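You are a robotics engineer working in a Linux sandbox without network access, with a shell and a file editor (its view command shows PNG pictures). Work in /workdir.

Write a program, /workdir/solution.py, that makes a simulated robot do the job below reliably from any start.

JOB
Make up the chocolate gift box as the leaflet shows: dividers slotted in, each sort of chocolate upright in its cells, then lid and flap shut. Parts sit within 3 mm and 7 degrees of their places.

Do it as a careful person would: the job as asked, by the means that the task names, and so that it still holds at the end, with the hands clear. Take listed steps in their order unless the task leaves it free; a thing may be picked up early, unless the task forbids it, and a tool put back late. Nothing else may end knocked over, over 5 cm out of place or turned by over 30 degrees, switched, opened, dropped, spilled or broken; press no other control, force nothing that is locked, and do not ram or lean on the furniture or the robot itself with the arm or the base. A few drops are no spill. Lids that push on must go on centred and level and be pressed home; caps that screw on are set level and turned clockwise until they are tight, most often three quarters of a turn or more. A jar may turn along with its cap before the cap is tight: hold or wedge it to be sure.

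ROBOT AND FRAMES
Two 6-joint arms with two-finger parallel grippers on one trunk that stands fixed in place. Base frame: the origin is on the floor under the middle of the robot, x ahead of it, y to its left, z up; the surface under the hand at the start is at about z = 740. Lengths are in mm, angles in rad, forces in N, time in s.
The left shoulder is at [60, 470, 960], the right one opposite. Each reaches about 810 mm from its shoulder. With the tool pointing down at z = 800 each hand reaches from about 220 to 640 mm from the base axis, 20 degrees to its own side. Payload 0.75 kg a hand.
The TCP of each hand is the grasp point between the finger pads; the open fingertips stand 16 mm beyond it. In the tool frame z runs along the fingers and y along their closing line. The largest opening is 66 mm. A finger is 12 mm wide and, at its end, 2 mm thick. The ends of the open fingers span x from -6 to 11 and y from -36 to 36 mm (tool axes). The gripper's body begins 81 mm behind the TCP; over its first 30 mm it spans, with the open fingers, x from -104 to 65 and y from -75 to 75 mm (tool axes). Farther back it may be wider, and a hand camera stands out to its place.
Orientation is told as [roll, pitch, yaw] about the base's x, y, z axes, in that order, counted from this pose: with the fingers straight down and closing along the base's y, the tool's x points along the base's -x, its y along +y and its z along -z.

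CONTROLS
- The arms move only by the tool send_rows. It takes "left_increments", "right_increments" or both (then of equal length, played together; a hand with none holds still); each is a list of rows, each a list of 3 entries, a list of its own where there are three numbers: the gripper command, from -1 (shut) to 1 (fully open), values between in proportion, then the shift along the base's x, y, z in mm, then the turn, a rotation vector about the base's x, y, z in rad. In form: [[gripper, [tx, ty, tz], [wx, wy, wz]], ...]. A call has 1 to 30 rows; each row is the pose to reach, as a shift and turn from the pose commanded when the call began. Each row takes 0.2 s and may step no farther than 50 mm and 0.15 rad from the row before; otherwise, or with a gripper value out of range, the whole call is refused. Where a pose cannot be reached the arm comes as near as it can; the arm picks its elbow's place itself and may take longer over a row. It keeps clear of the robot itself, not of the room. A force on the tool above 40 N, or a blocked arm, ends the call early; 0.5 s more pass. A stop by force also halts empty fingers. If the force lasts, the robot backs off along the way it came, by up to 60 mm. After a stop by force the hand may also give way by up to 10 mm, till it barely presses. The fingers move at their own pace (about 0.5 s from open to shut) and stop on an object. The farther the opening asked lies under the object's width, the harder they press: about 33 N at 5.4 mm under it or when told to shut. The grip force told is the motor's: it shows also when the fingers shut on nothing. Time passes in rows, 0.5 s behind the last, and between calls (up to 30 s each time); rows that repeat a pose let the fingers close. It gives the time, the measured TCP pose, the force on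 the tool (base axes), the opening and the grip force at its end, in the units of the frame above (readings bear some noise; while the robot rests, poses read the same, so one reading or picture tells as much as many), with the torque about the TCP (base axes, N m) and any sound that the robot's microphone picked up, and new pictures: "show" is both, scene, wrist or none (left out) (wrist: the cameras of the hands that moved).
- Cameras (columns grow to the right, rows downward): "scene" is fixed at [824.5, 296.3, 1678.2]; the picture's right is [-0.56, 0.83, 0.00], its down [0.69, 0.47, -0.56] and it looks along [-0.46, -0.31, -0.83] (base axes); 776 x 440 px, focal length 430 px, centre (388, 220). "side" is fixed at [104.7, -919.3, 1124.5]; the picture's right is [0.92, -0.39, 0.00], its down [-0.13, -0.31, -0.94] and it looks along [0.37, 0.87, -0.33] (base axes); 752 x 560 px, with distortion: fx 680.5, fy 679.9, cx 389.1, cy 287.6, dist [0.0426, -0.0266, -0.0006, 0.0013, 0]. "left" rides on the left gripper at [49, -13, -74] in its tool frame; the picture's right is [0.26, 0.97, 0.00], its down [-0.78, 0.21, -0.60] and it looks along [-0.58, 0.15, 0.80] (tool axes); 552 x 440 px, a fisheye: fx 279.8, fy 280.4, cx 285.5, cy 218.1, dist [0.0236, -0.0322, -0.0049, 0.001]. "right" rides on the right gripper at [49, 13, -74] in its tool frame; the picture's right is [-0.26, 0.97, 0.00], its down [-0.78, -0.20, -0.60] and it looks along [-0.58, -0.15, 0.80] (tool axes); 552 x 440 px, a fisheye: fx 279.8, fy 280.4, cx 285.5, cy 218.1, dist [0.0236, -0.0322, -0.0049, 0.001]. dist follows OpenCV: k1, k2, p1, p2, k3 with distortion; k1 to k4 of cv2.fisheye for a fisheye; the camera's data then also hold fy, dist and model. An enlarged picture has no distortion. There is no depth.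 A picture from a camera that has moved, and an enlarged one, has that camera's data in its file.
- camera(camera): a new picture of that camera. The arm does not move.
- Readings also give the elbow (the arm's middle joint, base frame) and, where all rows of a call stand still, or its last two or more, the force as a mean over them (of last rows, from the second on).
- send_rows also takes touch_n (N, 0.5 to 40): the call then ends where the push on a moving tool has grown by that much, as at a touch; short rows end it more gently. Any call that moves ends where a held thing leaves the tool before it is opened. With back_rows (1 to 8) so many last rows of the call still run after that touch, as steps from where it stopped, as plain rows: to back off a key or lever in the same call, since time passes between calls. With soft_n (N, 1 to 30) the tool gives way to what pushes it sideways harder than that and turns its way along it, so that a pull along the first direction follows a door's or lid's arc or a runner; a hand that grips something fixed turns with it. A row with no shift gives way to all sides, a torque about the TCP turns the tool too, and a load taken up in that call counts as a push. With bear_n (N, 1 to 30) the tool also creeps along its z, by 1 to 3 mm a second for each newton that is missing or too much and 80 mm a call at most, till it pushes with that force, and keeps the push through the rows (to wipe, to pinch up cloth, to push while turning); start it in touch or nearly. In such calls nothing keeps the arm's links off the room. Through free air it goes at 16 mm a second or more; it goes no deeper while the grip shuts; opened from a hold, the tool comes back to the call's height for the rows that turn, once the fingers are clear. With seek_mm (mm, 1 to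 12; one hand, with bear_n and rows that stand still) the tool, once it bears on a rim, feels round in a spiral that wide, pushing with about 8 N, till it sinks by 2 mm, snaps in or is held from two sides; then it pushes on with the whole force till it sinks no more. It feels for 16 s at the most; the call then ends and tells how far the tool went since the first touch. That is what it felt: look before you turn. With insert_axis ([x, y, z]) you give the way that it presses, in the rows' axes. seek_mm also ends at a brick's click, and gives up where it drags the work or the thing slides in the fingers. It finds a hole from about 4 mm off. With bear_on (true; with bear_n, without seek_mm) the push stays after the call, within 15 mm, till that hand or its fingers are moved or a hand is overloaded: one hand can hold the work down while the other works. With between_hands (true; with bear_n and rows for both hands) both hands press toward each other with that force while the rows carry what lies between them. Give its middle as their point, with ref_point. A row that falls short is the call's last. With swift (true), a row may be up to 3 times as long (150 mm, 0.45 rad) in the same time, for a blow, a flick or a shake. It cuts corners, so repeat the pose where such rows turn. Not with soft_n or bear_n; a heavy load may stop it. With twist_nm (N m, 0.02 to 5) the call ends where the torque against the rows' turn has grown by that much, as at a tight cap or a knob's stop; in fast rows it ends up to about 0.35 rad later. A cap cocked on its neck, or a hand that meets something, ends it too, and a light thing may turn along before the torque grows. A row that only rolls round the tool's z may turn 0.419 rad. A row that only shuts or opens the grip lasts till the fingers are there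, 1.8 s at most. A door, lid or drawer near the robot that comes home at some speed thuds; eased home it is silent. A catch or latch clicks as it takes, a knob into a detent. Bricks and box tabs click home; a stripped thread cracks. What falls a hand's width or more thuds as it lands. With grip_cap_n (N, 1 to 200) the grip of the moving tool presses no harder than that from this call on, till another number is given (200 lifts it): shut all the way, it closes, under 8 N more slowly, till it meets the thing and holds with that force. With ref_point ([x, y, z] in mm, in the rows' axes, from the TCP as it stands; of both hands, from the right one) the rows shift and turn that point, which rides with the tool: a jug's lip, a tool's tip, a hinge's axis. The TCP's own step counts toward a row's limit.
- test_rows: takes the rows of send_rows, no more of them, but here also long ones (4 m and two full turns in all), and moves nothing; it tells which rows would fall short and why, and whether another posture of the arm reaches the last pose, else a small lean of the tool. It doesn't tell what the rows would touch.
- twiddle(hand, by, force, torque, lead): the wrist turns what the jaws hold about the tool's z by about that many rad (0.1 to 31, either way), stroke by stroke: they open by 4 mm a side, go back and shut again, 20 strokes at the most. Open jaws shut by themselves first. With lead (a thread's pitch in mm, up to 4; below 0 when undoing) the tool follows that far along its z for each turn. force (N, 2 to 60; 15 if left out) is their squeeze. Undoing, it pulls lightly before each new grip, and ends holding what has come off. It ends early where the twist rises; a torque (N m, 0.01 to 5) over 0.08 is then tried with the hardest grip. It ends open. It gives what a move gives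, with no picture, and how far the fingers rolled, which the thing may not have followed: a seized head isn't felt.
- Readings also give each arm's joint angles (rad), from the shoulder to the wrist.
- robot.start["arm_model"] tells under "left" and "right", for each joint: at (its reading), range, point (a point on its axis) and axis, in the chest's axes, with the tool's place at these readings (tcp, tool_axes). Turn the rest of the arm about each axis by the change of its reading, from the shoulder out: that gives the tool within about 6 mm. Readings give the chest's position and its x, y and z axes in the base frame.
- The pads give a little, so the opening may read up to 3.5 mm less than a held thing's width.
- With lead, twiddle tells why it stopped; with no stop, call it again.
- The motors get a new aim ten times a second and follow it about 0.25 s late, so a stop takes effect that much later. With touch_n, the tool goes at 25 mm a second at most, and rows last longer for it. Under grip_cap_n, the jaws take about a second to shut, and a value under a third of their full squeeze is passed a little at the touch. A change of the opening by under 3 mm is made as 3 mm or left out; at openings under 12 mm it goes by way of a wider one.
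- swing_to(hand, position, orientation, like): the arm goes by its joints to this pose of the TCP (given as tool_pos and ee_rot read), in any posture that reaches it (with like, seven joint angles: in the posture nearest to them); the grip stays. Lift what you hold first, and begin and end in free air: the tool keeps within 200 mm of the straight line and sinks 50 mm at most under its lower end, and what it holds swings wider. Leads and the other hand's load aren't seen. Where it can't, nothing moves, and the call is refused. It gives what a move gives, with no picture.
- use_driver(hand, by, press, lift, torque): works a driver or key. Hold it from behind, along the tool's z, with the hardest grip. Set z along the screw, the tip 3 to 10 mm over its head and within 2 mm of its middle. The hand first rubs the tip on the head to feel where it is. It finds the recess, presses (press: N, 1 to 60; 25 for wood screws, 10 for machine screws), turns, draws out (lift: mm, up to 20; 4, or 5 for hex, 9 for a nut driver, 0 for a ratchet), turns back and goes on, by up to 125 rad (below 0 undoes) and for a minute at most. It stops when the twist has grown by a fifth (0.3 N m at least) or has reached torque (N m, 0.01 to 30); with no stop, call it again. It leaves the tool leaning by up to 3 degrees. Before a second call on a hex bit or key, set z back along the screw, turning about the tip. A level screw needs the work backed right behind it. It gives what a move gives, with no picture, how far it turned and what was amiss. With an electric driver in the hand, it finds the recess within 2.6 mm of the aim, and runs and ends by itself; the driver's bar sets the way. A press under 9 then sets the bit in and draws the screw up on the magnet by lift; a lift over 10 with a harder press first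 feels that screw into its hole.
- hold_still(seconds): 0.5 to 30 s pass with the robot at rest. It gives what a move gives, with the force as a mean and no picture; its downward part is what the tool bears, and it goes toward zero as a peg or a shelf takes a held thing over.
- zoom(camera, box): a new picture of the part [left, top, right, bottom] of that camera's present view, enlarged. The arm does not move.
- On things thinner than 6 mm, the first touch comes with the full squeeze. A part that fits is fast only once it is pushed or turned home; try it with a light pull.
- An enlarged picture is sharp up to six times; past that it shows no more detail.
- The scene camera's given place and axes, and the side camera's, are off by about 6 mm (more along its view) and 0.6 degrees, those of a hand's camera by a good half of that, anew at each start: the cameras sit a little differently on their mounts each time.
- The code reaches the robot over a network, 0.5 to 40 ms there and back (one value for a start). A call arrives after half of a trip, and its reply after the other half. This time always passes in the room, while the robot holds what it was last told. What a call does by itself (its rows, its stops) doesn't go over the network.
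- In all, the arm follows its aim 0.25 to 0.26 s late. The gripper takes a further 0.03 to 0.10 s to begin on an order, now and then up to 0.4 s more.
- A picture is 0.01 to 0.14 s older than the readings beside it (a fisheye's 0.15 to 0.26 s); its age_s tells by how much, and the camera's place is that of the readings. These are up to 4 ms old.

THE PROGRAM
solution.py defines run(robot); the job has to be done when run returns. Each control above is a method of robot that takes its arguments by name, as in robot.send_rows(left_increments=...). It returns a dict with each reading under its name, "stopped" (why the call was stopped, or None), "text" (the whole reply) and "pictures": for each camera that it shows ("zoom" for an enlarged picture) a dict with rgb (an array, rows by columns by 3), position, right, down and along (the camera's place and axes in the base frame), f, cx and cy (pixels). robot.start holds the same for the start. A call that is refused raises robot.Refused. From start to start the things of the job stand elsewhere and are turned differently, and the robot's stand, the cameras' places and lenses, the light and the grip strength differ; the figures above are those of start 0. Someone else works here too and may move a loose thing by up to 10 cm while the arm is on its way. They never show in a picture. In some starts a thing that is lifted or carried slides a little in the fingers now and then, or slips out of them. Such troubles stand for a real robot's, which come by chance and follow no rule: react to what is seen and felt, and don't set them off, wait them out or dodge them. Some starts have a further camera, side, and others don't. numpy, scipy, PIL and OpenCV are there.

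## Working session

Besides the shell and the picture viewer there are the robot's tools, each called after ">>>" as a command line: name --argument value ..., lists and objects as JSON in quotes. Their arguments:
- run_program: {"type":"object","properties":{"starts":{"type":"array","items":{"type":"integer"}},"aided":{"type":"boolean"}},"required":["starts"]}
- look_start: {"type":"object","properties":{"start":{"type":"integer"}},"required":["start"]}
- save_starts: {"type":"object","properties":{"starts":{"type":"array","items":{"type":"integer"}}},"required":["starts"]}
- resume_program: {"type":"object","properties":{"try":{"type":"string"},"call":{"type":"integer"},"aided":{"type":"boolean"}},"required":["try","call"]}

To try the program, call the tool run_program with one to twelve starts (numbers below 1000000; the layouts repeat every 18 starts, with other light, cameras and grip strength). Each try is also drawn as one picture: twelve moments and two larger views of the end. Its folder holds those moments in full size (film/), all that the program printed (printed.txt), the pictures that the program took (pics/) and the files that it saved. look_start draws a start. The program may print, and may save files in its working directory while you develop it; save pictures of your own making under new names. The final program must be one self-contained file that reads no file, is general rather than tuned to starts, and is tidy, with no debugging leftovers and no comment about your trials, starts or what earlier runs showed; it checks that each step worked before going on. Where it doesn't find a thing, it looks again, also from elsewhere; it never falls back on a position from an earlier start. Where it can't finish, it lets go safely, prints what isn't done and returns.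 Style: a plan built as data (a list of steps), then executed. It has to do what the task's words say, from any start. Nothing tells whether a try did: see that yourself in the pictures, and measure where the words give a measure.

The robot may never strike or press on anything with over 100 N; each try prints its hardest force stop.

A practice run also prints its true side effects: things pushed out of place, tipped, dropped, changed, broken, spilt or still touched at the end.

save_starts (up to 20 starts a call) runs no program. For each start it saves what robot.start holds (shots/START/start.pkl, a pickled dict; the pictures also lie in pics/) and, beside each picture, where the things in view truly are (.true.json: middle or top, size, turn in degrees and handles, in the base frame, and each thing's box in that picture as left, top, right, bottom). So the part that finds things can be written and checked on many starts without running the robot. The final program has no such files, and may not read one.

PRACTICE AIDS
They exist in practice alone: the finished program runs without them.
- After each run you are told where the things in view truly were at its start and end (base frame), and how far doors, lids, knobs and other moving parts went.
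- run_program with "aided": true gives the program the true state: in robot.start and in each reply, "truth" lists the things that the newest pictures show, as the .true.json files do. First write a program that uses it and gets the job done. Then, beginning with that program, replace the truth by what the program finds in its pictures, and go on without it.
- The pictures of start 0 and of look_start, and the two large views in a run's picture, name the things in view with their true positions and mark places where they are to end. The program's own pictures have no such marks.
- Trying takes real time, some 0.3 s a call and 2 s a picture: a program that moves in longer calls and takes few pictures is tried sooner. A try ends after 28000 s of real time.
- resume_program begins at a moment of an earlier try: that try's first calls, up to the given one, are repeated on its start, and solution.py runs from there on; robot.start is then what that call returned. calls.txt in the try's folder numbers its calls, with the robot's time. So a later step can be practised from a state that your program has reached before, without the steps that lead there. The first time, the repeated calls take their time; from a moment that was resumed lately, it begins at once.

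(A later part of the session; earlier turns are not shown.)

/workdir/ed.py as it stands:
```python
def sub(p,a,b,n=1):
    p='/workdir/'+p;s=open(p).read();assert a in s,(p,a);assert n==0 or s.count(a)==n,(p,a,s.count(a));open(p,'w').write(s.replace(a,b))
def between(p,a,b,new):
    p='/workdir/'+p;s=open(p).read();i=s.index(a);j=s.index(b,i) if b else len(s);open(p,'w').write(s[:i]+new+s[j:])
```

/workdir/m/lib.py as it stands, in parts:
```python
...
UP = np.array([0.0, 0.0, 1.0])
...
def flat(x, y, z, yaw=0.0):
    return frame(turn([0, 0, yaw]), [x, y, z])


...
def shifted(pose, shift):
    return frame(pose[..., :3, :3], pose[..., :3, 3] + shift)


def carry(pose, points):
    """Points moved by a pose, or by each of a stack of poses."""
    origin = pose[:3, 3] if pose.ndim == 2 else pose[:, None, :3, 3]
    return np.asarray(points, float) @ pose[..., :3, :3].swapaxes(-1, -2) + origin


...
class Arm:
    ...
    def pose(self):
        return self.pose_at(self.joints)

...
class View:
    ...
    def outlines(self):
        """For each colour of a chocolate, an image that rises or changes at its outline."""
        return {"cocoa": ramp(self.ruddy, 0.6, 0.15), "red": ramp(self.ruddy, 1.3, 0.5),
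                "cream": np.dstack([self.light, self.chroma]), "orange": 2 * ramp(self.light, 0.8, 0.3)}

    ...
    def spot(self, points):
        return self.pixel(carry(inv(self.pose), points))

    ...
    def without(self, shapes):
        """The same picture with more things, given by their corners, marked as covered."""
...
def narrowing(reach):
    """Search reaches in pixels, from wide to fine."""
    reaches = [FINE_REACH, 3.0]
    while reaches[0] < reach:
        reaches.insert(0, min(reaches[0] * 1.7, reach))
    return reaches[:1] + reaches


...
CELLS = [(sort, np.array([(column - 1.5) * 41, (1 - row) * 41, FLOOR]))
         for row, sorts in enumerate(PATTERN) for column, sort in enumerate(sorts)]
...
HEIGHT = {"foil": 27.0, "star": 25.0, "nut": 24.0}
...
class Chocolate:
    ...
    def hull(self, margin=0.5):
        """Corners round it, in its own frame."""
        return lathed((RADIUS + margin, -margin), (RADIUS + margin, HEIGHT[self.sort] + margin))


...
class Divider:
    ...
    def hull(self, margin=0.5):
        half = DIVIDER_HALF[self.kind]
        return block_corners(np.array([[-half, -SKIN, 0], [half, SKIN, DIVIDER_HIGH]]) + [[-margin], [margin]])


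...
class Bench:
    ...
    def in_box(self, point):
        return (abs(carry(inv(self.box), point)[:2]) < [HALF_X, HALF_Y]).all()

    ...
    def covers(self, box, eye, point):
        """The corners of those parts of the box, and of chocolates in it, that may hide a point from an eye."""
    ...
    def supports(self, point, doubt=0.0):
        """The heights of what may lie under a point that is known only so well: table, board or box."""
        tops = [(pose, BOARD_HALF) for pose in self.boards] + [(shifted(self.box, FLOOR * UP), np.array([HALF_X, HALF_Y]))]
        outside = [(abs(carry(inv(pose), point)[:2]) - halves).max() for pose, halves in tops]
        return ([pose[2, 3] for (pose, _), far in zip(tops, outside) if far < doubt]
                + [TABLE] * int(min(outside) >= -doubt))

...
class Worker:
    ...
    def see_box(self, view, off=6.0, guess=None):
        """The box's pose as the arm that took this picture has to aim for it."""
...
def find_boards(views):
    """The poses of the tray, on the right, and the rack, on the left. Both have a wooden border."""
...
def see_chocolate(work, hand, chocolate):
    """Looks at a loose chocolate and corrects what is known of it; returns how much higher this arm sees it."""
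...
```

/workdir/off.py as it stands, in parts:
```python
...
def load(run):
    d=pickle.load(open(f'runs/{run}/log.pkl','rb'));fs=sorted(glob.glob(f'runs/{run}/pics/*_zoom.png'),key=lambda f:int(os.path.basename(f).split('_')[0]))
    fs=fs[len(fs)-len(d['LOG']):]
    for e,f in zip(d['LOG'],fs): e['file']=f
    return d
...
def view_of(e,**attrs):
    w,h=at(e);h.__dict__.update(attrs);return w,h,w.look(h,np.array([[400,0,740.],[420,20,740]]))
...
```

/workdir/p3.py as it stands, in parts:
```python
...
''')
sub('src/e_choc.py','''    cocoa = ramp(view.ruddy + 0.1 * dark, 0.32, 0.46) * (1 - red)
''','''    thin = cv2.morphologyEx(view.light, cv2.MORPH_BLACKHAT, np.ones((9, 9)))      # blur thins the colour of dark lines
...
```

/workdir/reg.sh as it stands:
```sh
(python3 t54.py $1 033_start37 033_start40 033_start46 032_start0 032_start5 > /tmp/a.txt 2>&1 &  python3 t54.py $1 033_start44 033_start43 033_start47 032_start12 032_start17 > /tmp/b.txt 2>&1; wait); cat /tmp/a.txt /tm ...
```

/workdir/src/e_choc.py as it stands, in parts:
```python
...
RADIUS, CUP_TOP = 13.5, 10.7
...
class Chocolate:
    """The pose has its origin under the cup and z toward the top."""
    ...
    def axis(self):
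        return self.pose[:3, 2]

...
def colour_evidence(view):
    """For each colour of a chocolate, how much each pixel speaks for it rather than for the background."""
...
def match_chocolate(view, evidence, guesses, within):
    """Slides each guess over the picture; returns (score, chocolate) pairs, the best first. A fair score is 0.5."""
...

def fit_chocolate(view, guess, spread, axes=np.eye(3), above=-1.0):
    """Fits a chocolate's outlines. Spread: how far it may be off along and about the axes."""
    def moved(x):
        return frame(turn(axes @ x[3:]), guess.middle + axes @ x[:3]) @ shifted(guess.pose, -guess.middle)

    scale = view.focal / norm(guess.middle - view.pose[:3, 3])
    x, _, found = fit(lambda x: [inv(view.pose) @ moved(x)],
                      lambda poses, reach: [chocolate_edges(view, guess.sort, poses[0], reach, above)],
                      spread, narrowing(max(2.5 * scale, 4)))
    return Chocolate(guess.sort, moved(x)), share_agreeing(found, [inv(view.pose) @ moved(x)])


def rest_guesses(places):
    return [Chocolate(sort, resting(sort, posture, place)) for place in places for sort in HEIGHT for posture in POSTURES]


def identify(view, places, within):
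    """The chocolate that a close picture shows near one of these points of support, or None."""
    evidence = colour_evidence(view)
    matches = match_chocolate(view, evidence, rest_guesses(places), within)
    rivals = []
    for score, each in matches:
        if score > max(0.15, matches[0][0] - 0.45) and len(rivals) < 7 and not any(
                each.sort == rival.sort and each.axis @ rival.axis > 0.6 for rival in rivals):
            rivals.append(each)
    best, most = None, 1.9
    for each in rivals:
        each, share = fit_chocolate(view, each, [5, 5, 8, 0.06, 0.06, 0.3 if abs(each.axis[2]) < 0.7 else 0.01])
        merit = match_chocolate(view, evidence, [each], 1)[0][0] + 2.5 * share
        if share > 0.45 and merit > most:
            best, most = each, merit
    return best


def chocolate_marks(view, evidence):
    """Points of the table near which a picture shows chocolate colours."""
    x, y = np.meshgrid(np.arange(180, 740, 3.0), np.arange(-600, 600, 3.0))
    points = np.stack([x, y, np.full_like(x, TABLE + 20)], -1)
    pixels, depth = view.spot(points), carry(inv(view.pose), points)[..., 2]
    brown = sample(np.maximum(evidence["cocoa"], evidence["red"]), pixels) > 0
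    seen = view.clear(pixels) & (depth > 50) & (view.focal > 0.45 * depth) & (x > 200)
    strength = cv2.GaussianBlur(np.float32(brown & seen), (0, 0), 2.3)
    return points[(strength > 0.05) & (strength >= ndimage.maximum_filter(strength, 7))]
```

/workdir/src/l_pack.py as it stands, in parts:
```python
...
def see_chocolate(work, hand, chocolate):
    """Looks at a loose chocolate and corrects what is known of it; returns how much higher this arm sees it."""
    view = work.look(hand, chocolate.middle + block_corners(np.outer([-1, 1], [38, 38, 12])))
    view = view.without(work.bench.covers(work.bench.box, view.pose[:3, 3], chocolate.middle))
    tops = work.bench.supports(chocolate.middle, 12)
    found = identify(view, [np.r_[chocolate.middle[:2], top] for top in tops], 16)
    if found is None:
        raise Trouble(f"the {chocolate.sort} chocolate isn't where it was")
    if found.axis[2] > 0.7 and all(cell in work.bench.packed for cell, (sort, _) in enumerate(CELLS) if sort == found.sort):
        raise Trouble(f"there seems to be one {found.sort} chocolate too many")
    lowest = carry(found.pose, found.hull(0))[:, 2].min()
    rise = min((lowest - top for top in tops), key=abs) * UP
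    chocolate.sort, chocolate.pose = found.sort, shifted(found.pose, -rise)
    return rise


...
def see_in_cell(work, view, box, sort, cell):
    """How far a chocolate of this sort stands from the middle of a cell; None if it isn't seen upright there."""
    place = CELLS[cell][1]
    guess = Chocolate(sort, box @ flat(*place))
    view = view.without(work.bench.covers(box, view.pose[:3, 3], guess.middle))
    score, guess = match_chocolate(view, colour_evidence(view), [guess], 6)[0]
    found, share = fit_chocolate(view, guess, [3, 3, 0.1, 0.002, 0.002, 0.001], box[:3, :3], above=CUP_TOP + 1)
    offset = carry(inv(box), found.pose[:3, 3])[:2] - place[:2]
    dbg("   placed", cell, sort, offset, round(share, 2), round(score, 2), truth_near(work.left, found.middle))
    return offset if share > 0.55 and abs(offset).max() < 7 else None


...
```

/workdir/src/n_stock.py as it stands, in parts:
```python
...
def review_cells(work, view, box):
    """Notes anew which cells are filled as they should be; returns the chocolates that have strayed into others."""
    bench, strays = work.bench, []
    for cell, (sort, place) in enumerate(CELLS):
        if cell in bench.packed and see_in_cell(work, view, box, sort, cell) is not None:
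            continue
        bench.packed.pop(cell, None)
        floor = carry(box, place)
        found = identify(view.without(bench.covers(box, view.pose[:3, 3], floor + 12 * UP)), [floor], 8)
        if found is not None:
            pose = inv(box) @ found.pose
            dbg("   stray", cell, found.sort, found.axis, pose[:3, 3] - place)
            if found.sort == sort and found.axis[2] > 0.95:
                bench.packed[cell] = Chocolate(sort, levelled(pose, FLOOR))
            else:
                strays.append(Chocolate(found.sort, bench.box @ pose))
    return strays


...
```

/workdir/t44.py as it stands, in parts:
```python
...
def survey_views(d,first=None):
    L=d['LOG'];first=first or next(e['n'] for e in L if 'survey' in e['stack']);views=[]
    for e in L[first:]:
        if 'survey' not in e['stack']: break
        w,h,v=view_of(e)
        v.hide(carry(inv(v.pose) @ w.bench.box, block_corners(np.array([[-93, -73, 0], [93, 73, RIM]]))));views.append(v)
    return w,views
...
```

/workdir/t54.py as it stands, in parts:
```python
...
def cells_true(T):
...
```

View /workdir/v/a.png

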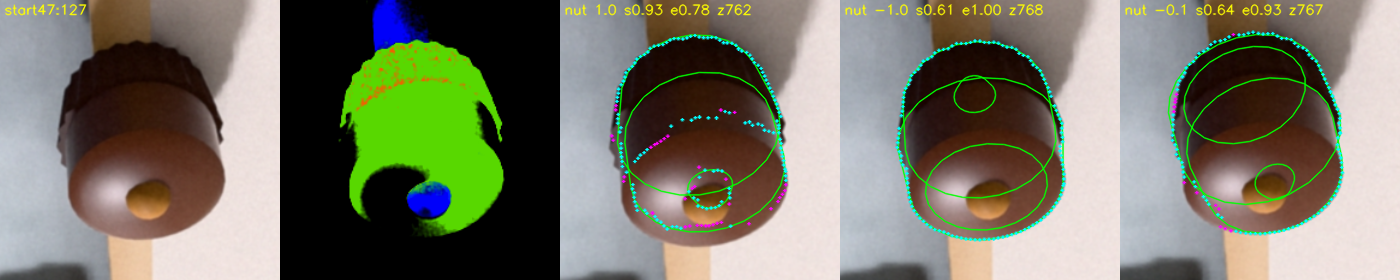

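```bash
cd /workdir; cat > p4.py <<'E'
from ed import *
sub('src/e_choc.py','''def fit_chocolate(view, guess, spread, axes=np.eye(3), above=-1.0):
    """Fits a chocolate's outlines. Spread: how far it may be off along and about the axes."""''','''def fit_chocolate(view, guess, spread, axes=np.eye(3), above=-1.0, reach=2.5):
    """Fits a chocolate's outlines above a height. Spread: how far it may be off along and about the axes."""''')
sub('src/e_choc.py','narrowing(max(2.5 * scale, 4)))','narrowing(max(reach * scale, 4)))')
between('src/e_choc.py','def identify(','def chocolate_marks(','''def rank_chocolates(view, places, within, in_box=False):
    """The chocolates that a close picture may show near these points of support: (merit, chocolate), the best first."""
    def judged(guess, reach):
        spread = [5, 5, 1.5 if in_box else 8, 0.06, 0.06, 0.3 if abs(guess.axis[2]) < 0.7 else 0.01]
        cup_in_the_dark = in_box and guess.axis[2] > 0.7
        each, share = fit_chocolate(view, guess, spread, above=(CUP_TOP + 1) * cup_in_the_dark - 0.5, reach=reach)
        return (match_chocolate(view, evidence, [each], 1)[0][0] + 2.5 * share) * (share > 0.45), each

    evidence, rivals = colour_evidence(view), []
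    matches = match_chocolate(view, evidence, rest_guesses(places), within)
    for score, each in matches:
        if score > max(0.15, matches[0][0] - 0.45) and len(rivals) < 7 and not any(
                each.sort == rival.sort and each.axis @ rival.axis > 0.6 for rival in rivals):
            rivals.append(each)
    fits = [judged(each, 2.5) for each in rivals]
    if fits:                            # a highlight can lead a fit astray, so all start once more from the best
        middle = max(fits, key=lambda each: each[0])[1].middle
        fits += [judged(Chocolate(each.sort, shifted(each.pose, middle - each.middle)), 1.0) for each in rivals]
    return sorted(fits, key=lambda each: -each[0])


def identify(view, places, within, in_box=False):
    """The chocolate that a close picture shows near one of these points of support, or None."""
    return next((each for merit, each in rank_chocolates(view, places, within, in_box) if merit > 1.9), None)


''')
sub('src/l_pack.py','''    tops = work.bench.supports(chocolate.middle, 12)
    found = identify(view, [np.r_[chocolate.middle[:2], top] for top in tops], 16)
''','''    in_box = work.bench.in_box(chocolate.middle)
    tops = work.bench.supports(chocolate.middle, 0 if in_box else 30)
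    found = identify(view, [np.r_[chocolate.middle[:2], top] for top in tops], 8 if in_box else 20, in_box)
''')
sub('src/l_pack.py','''    found, share = fit_chocolate(view, guess, [3, 3, 0.1, 0.002, 0.002, 0.001], box[:3, :3], above=CUP_TOP + 1)
''','''    found, share = max((fit_chocolate(view, start, [3, 3, 0.1, 0.002, 0.002, 0.001], box[:3, :3], CUP_TOP + 1, reach)
                        for start, reach in ((guess, 2.5), (guess, 1.0), (wanted, 1.0))), key=lambda each: each[1])
''')
sub('src/l_pack.py','''    guess = Chocolate(sort, box @ flat(*place))
    view = view.without(work.bench.covers(box, view.pose[:3, 3], guess.middle))
    score, guess = match_chocolate(view, colour_evidence(view), [guess], 6)[0]
''','''    wanted = Chocolate(sort, box @ flat(*place))
    view = view.without(work.bench.covers(box, view.pose[:3, 3], wanted.middle))
    score, guess = match_chocolate(view, colour_evidence(view), [wanted], 6)[0]
''')
sub('src/n_stock.py','[floor], 8)','[floor], 8, in_box=True)')
E
python3 p4.py; cat > t56.py <<'E'
# margins of the true hypothesis.  python3 t56.py modes RUN..
import sys
exec(open('t54.py').read().split('for run in')[0])
def kind(c): return c.sort[:3],int(round(c.axis[2]))
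def margin(R,ok):
    a=max([m for m,c in R if ok(c)],default=0);b=max([(m,kind(c)) for m,c in R if not ok(c)],default=(0,None));return a,a-b[0],b[1]
for run in sys.argv[2:]:
    d=load(run);L=d['LOG'];B=find_boards(survey_views(d)[1]);M={}
    for e in L[:200]:
        T=e['truth'] or []
        if 's' in sys.argv[1] and 'see_chocolate' in e['stack']:
            w,h,v=view_of(e);w.bench.boards=B;c=min(w.bench.chocolates,key=lambda c:norm(v.spot(c.middle)-v.size/2));m=c.middle
            near=sorted([t for t in T if t['name'].endswith('chocolate') and norm(t['centre']-m)<28],key=lambda t:norm(t['centre']-m))
            if not near or w.bench.in_box(m): continue
            v=v.without(w.bench.covers(w.bench.box,v.pose[:3,3],m));tk=near[0]['name'][:3],round(np.cos(np.radians(near[0]['tilt'])))
            M.setdefault('s',[]).append((*margin(rank_chocolates(v,[np.r_[m[:2],top] for top in w.bench.supports(m,30)],20),lambda c:kind(c)==tk),tk,e['n']))
        if 'c' in sys.argv[1] and ('check_cell' in e['stack'] or 'inspect_box' in e['stack'] and 'look_into_box' in e['stack']):
            w,h,v=view_of(e);C=cells_true(T);box=w.see_box(v)
            at_=carry(inv(box),h.pose[:3,3]);cells=[min(range(12),key=lambda k:norm((CELLS[k][1]-at_)[:2]))] if 'check_cell' in e['stack'] else range(12)
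            for k in cells:
                floor=carry(box,CELLS[k][1]);tk=CELLS[k][0][:3],1
                M.setdefault('c' if len(cells)==1 else 'i',[]).append((*margin(rank_chocolates(v.without(w.bench.covers(box,v.pose[:3,3],floor+12*UP)),[floor],8,True),lambda c:kind(c)==tk),tk,e['n']))
    for k,m in M.items(): print(run[4:],k,len(m),'least merit %.2f'%min(x[0] for x in m),' '.join(f'{x[4]}:{x[3][0]}{x[3][1]}>{x[2] and x[2][0]}{x[2] and x[2][1]}:{x[1]:.2f}' for x in sorted(m,key=lambda x:x[1])[:4]))
E
sed -i 's/python3 t54.py \$1/python3 ${2:-t54.py} $1/g' reg.sh; time bash reg.sh sc t56.py
```

```text
start37 s 11 least merit 3.18 175:nut0>sta0:0.23 153:nut1>sta-1:0.30 98:nut1>nut-1:0.43 123:foi1>foi0:0.45
start37 c 10 least merit 2.26 128:foi1>foi-1:-0.17 156:nut1>sta-1:-0.04 126:foi1>foi-1:0.29 160:sta1>sta-1:0.68
start40 s 10 least merit 3.25 138:nut1>sta-1:0.29 109:nut1>nut-1:0.36 96:nut1>nut-1:0.39 134:nut1>sta-1:0.42
start40 c 11 least merit 2.95 153:foi1>foi-1:0.21 141:nut1>sta-1:0.41 99:nut1>sta-1:0.44 129:sta1>sta-1:0.61
start46 s 16 least merit 3.31 188:nut0>nut-1:0.13 179:nut0>foi0:0.21 190:nut1>sta-1:0.30 181:nut1>foi-1:0.35
start46 c 12 least merit 2.79 171:foi1>foi-1:0.24 193:nut1>sta-1:0.44 175:foi1>foi-1:0.57 158:sta1>sta-1:0.60
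start46 i 12 least merit 2.70 194:nut1>sta-1:0.01 194:foi1>foi-1:0.31 194:foi1>foi-1:0.34 194:nut1>sta-1:0.62
start0 s 19 least merit 3.04 142:nut-1>sta-1:0.07 143:nut-1>sta-1:0.07 147:nut1>sta-1:0.27 131:nut1>foi-1:0.30
start0 c 13 least merit 2.75 150:nut1>sta-1:0.39 134:nut1>foi-1:0.48 138:nut1>sta-1:0.50 114:nut1>nut-1:0.51
start0 i 12 least merit 2.82 197:nut1>sta-1:-0.00 197:foi1>foi-1:0.21 197:foi1>foi-1:0.29 197:nut1>sta-1:0.55
start5 s 19 least merit 3.21 132:nut-1>foi-1:-0.01 154:nut0>foi0:0.27 156:nut1>sta-1:0.30 93:nut1>sta-1:0.30
start5 c 15 least merit 2.79 159:nut1>sta-1:0.35 106:nut1>sta-1:0.37 104:nut1>foi-1:0.45 167:foi1>foi-1:0.47
start5 i 12 least merit 2.92 185:foi1>foi-1:0.32 185:nut1>sta-1:0.51 185:foi1>foi-1:0.64 185:sta1>sta-1:0.67
start44 c 11 least merit 2.87 108:nut1>foi-1:0.34 120:foi1>foi-1:0.46 104:nut1>sta-1:0.54 128:nut1>foi-1:0.61
start44 s 15 least merit 3.21 174:nut0>foi0:0.03 161:nut0>foi0:0.07 148:nut0>foi0:0.21 100:nut1>nut-1:0.22
start43 s 15 least merit 3.17 128:foi1>foi-1:0.25 116:foi1>foi-1:0.32 92:nut1>foi-1:0.32 96:nut1>foi-1:0.32
start43 c 22 least merit 2.76 132:foi1>foi-1:-0.29 107:foi1>foi-1:0.16 119:foi1>foi-1:0.21 196:nut1>sta-1:0.27
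start43 i 12 least merit 2.87 187:foi1>foi-1:0.07 187:foi1>foi-1:0.09 187:nut1>sta-1:0.13 187:foi1>foi-1:0.31
start47 s 17 least merit 3.20 127:nut1>nut-1:0.23 178:nut0>foi0:0.28 180:nut1>sta-1:0.31 174:nut1>sta-1:0.36
start47 c 12 least merit 2.88 183:nut1>sta-1:0.25 177:nut1>sta-1:0.36 166:foi1>foi-1:0.50 134:nut1>nut-1:0.64
start12 c 13 least merit 2.50 122:foi1>foi-1:0.20 155:foi1>foi-1:0.27 118:nut1>sta-1:0.27 110:foi1>foi-1:0.33
start12 s 20 least merit 3.12 115:nut1>sta-1:0.17 129:nut1>sta-1:0.22 127:nut0>nut-1:0.23 107:foi1>foi-1:0.25
start12 i 12 least merit 2.83 164:foi1>foi-1:-0.08 164:nut1>sta-1:0.05 164:foi1>foi-1:0.08 164:foi1>foi-1:0.29
start17 s 21 least merit 2.91 198:foi1>foi-1:0.24 185:foi1>foi-1:0.25 181:foi1>foi-1:0.26 115:nut1>foi-1:0.28
start17 c 11 least merit 2.82 166:foi1>foi-1:0.16 148:foi1>foi-1:0.43 130:foi1>foi-1:0.49 144:sta1>sta-1:0.71
real	0m56.345s
user	1m48.022s
sys	0m0.970s
```

```bash
cd /workdir; cat > t57.py <<'E'
# (share, score) of the upright-in-cell test for right and wrong cases
import sys
exec(open('t54.py').read().split('for run in')[0])
def test(view,wanted,axes):
    ev=colour_evidence(view);score,guess=match_chocolate(view,ev,[wanted],6)[0]
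    found, share = max((fit_chocolate(view, start, [3, 3, 0.1, 0.002, 0.002, 0.001], axes, CUP_TOP + 1, reach) for start, reach in ((guess, 2.5), (guess, 1.0), (wanted, 1.0))), key=lambda each: each[1])
    return share,match_chocolate(view,ev,[found],1)[0][0],norm(found.middle-wanted.middle)
out=[]
for run in sys.argv[2:]:
    d=load(run);L=d['LOG'];B=find_boards(survey_views(d)[1]);looks=0
    for e in L[:260]:
        T=e['truth'] or []
        if 'see_chocolate' in e['stack']:
            w,h,v=view_of(e);w.bench.boards=B;c=min(w.bench.chocolates,key=lambda c:norm(v.spot(c.middle)-v.size/2))
            try: rise=see_chocolate(w,h,c)
            except Trouble: continue
            if c.axis[2]<.7:
                low=carry(c.pose,c.hull(0))[:,2].min()+rise[2]
                for s in HEIGHT: out.append((f'{c.sort}{round(c.axis[2])} as {s}',*test(v,Chocolate(s,flat(*c.middle[:2],low)),np.eye(3)),run,e['n']))
        if 'check_cell' in e['stack'] or 'look_into_box' in e['stack'] and looks<3:
            w,h,v=view_of(e);C=cells_true(T)
            if len(w.bench.seated)<5 or run=='032_start17' and e['n']>130: continue
            box=w.see_box(v);at_=carry(inv(box),h.pose[:3,3]);cells=[min(range(12),key=lambda k:norm((CELLS[k][1]-at_)[:2]))] if 'check_cell' in e['stack'] else range(12);looks+=len(cells)>1
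            for k in cells:
                full=len(cells)==1 or k in C or k in w.bench.packed
                for s in HEIGHT:
                    wanted=Chocolate(s,box@flat(*CELLS[k][1]));out.append((f'{CELLS[k][0]+"1" if full else "empty"} as {s}',*test(v.without(w.bench.covers(box,v.pose[:3,3],wanted.middle)),wanted,box[:3,:3]),run,e['n']))
pickle.dump(out,open(f'/tmp/o{sys.argv[2]}.pkl','wb'))
E
bash reg.sh x t57.py; python3 - <<'E'
import pickle,numpy as np
o=pickle.load(open('/tmp/o033_start37.pkl','rb'))+pickle.load(open('/tmp/o033_start44.pkl','rb'))
for k in sorted({x[0] for x in o},key=lambda k:(k.split()[-1],k)):
    a=np.array([x[1:4] for x in o if x[0]==k]);m=a[:,0]*2.5+a[:,1];print(f'{k:16s}{len(a):4d} share',np.percentile(a[:,0],[0,5,50,95,100]).round(2),'score',np.percentile(a[:,1],[0,5,50,95,100]).round(2),'merit',np.percentile(m,[0,5,95,100]).round(2))
E
```

```text
empty as foil     48 share [0.3  0.34 0.48 0.6  0.65] score [-2.44 -2.13 -1.71 -1.09 -0.93] merit [-1.33 -1.19  0.09  0.32]
foil-1 as foil     6 share [0.81 0.83 0.96 0.99 1.  ] score [-0.2  -0.12  0.38  0.94  0.97] merit [1.82 2.   3.42 3.47]
foil0 as foil     19 share [0.76 0.78 0.94 0.99 1.  ] score [0.37 0.41 0.69 0.8  0.98] merit [2.48 2.54 3.24 3.38]
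foil1 as foil    122 share [0.74 0.87 0.97 1.   1.  ] score [0.63 0.76 0.93 1.17 1.21] merit [2.61 3.   3.6  3.67]
nut-1 as foil      4 share [0.74 0.76 0.91 0.99 1.  ] score [-0.17 -0.17 -0.1   0.    0.01] merit [1.79 1.85 2.31 2.33]
nut0 as foil      29 share [0.67 0.75 0.87 0.95 0.96] score [-0.6  -0.54 -0.33  0.08  0.11] merit [1.08 1.49 2.38 2.48]
nut1 as foil     109 share [0.5  0.56 0.67 0.86 0.91] score [-0.83 -0.78 -0.6  -0.4  -0.32] merit [0.51 0.7  1.51 1.75]
star-1 as foil     7 share [0.79 0.81 0.9  1.   1.  ] score [-0.97 -0.95 -0.78 -0.65 -0.62] merit [1.13 1.16 1.76 1.79]
star0 as foil     23 share [0.54 0.61 0.93 1.   1.  ] score [-1.9  -1.27 -0.97 -0.31 -0.22] merit [0.52 0.71 1.35 2.26]
star1 as foil    116 share [0.39 0.52 0.64 0.7  0.78] score [-1.42 -1.32 -1.11 -0.76 -0.71] merit [-0.13  0.17  0.87  1.06]
empty as nut      48 share [0.28 0.34 0.43 0.52 0.58] score [-1.53 -1.49 -1.18 -0.78 -0.67] merit [-0.58 -0.47  0.28  0.39]
foil-1 as nut      6 share [0.7  0.73 0.86 0.92 0.93] score [0.12 0.18 0.55 0.93 1.02] merit [2.34 2.34 2.95 2.96]
foil0 as nut      19 share [0.58 0.6  0.74 0.84 0.98] score [-0.19 -0.15  0.21  0.68  0.76] merit [1.61 1.64 2.53 2.67]
foil1 as nut     122 share [0.35 0.43 0.6  0.72 0.88] score [-0.27 -0.21 -0.09  0.01  0.06] merit [0.74 0.97 1.79 2.16]
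nut-1 as nut       4 share [0.73 0.73 0.73 0.74 0.75] score [0.94 0.94 1.06 1.22 1.23] merit [2.77 2.78 3.08 3.1 ]
nut0 as nut       29 share [0.39 0.5  0.73 0.84 0.88] score [0.38 0.4  0.71 1.15 1.16] merit [1.68 1.92 2.75 2.79]
nut1 as nut      109 share [0.73 0.79 0.93 1.   1.  ] score [0.56 0.79 1.11 1.25 1.33] merit [2.84 2.97 3.64 3.83]
star-1 as nut      7 share [0.75 0.75 0.97 0.99 1.  ] score [-0.26 -0.25 -0.05  0.53  0.61] merit [2.21 2.21 2.45 2.48]
star0 as nut      23 share [0.5  0.5  0.77 0.9  0.95] score [-1.53 -0.79 -0.41  0.54  0.61] merit [0.61 0.96 2.24 2.39]
star1 as nut     116 share [0.41 0.46 0.7  0.9  0.95] score [-1.33 -1.18 -0.81 -0.22 -0.17] merit [0.36 0.48 1.49 1.59]
empty as star     48 share [0.42 0.46 0.53 0.6  0.64] score [-0.5  -0.5  -0.34 -0.17 -0.11] merit [0.59 0.68 1.27 1.43]
foil-1 as star     6 share [0.87 0.88 0.94 0.95 0.95] score [-0.89 -0.87 -0.78 -0.53 -0.45] merit [1.48 1.49 1.69 1.73]
foil0 as star     19 share [0.66 0.67 0.84 0.95 0.99] score [-1.06 -0.98 -0.88 -0.67 -0.67] merit [0.69 0.74 1.64 1.65]
foil1 as star    122 share [0.49 0.56 0.66 0.76 0.96] score [-1.3  -1.25 -1.1  -0.77 -0.53] merit [0.11 0.27 0.86 1.86]
nut-1 as star      4 share [0.84 0.86 0.93 0.99 1.  ] score [-0.47 -0.47 -0.44 -0.39 -0.38] merit [1.66 1.68 2.05 2.07]
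nut0 as star      29 share [0.64 0.68 0.83 0.96 0.98] score [-0.64 -0.6  -0.46 -0.22 -0.17] merit [1.09 1.18 1.94 2.13]
nut1 as star     109 share [0.53 0.56 0.72 0.91 1.  ] score [-0.97 -0.9  -0.79 -0.62 -0.46] merit [0.5  0.65 1.49 1.57]
star-1 as star     7 share [0.67 0.73 0.93 0.99 1.  ] score [-0.83 -0.83 -0.6   0.04  0.04] merit [0.84 1.   2.45 2.49]
star0 as star     23 share [0.66 0.69 0.89 0.96 0.97] score [-0.54 -0.21 -0.14  0.08  0.15] merit [1.49 1.57 2.3  2.5 ]
star1 as star    116 share [0.67 0.72 0.88 1.   1.  ] score [0.29 0.37 0.58 0.73 0.79] merit [2.2  2.38 3.09 3.2 ]
```

```bash
cd /workdir; cat > t58.py <<'E'
import sys
exec(open('t54.py').read().split('for run in')[0])
def kind(c): return c.sort,int(round(c.axis[2]))
out=[]
def best(R,k): return max([m for m,c in R if kind(c)==k],default=0)
for run in sys.argv[2:]:
    d=load(run);L=d['LOG'];B=find_boards(survey_views(d)[1])
    for e in L[:200]:
        T=e['truth'] or []
        if 'see_chocolate' in e['stack']:
            w,h,v=view_of(e);w.bench.boards=B;c=min(w.bench.chocolates,key=lambda c:norm(v.spot(c.middle)-v.size/2))
            try: rise=see_chocolate(w,h,c)
            except Trouble: continue
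            if c.axis[2]<.7:
                R=rank_chocolates(v,[np.r_[c.middle[:2],carry(c.pose,c.hull(0))[:,2].min()+rise[2]]],8,True)
                out.append((f'true {kind(c)}',max(m for m,x in R if kind(x)[1]<1)-best(R,(c.sort,1))))
        if 'check_cell' in e['stack'] or 'inspect_box' in e['stack'] and 'look_into_box' in e['stack']:
            w,h,v=view_of(e);box=w.see_box(v)
            at_=carry(inv(box),h.pose[:3,3]);cells=[min(range(12),key=lambda k:norm((CELLS[k][1]-at_)[:2]))] if 'check_cell' in e['stack'] else range(12)
            for k in cells:
                floor=carry(box,CELLS[k][1]);s=CELLS[k][0];R=rank_chocolates(v.without(w.bench.covers(box,v.pose[:3,3],floor+12*UP)),[floor],8,True)
                for p in (0,-1): out.append((f'up {s} vs {p} {len(cells)}',max([m for m,x in R if kind(x)[1]==p],default=0)-best(R,(s,1))))
pickle.dump(out,open(f'/tmp/o{sys.argv[2]}.pkl','wb'))
E
bash reg.sh x t58.py; python3 - <<'E'
import pickle,numpy as np
o=pickle.load(open('/tmp/o033_start37.pkl','rb'))+pickle.load(open('/tmp/o033_start44.pkl','rb'))
for k in sorted({x[0] for x in o}):
    a=np.sort([x[1] for x in o if x[0]==k]);print(k,len(a),(a[:7] if k[0]=='t' else a[::-1][:7]).round(2))
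E
```

```text
true ('foil', -1) 6 [0.06 0.14 3.55 3.57 3.69 3.71]
true ('foil', 0) 19 [0.14 0.48 0.49 0.55 0.56 0.58 0.6 ]
true ('nut', -1) 4 [0.63 0.67 3.64 3.66]
true ('nut', 0) 25 [0.68 0.79 1.06 1.34 3.12 3.23 3.28]
true ('star', -1) 7 [2.36 3.04 3.04 3.05 3.26 3.38 3.54]
true ('star', 0) 21 [0.83 1.01 2.91 3.16 3.17 3.19 3.19]
up foil vs -1 1 47 [ 0.29  0.17 -0.16 -0.16 -0.2  -0.21 -0.21]
up foil vs -1 12 20 [ 0.08 -0.07 -0.08 -0.09 -0.21 -0.29 -0.29]
up foil vs 0 1 47 [-0.17 -0.61 -0.66 -0.75 -0.77 -0.79 -0.81]
up foil vs 0 12 20 [-0.55 -0.56 -0.68 -0.76 -0.79 -0.89 -0.9 ]
up nut vs -1 1 40 [ 0.04 -0.25 -0.27 -0.27 -0.28 -0.34 -0.35]
up nut vs -1 12 20 [ 0.   -0.01 -0.05 -0.13 -0.33 -0.51 -0.55]
up nut vs 0 1 40 [-0.67 -0.89 -0.92 -0.93 -0.93 -0.94 -0.96]
up nut vs 0 12 20 [-0.8  -0.85 -0.88 -0.89 -1.18 -1.24 -1.26]
up star vs -1 1 43 [-0.56 -0.6  -0.61 -0.62 -0.65 -0.65 -0.66]
up star vs -1 12 20 [-0.62 -0.63 -0.63 -0.63 -0.64 -0.65 -0.65]
up star vs 0 1 43 [-1.14 -1.21 -1.25 -1.32 -1.42 -1.52 -1.63]
up star vs 0 12 20 [-0.92 -1.2  -2.7  -2.78 -2.82 -2.83 -2.84]
```

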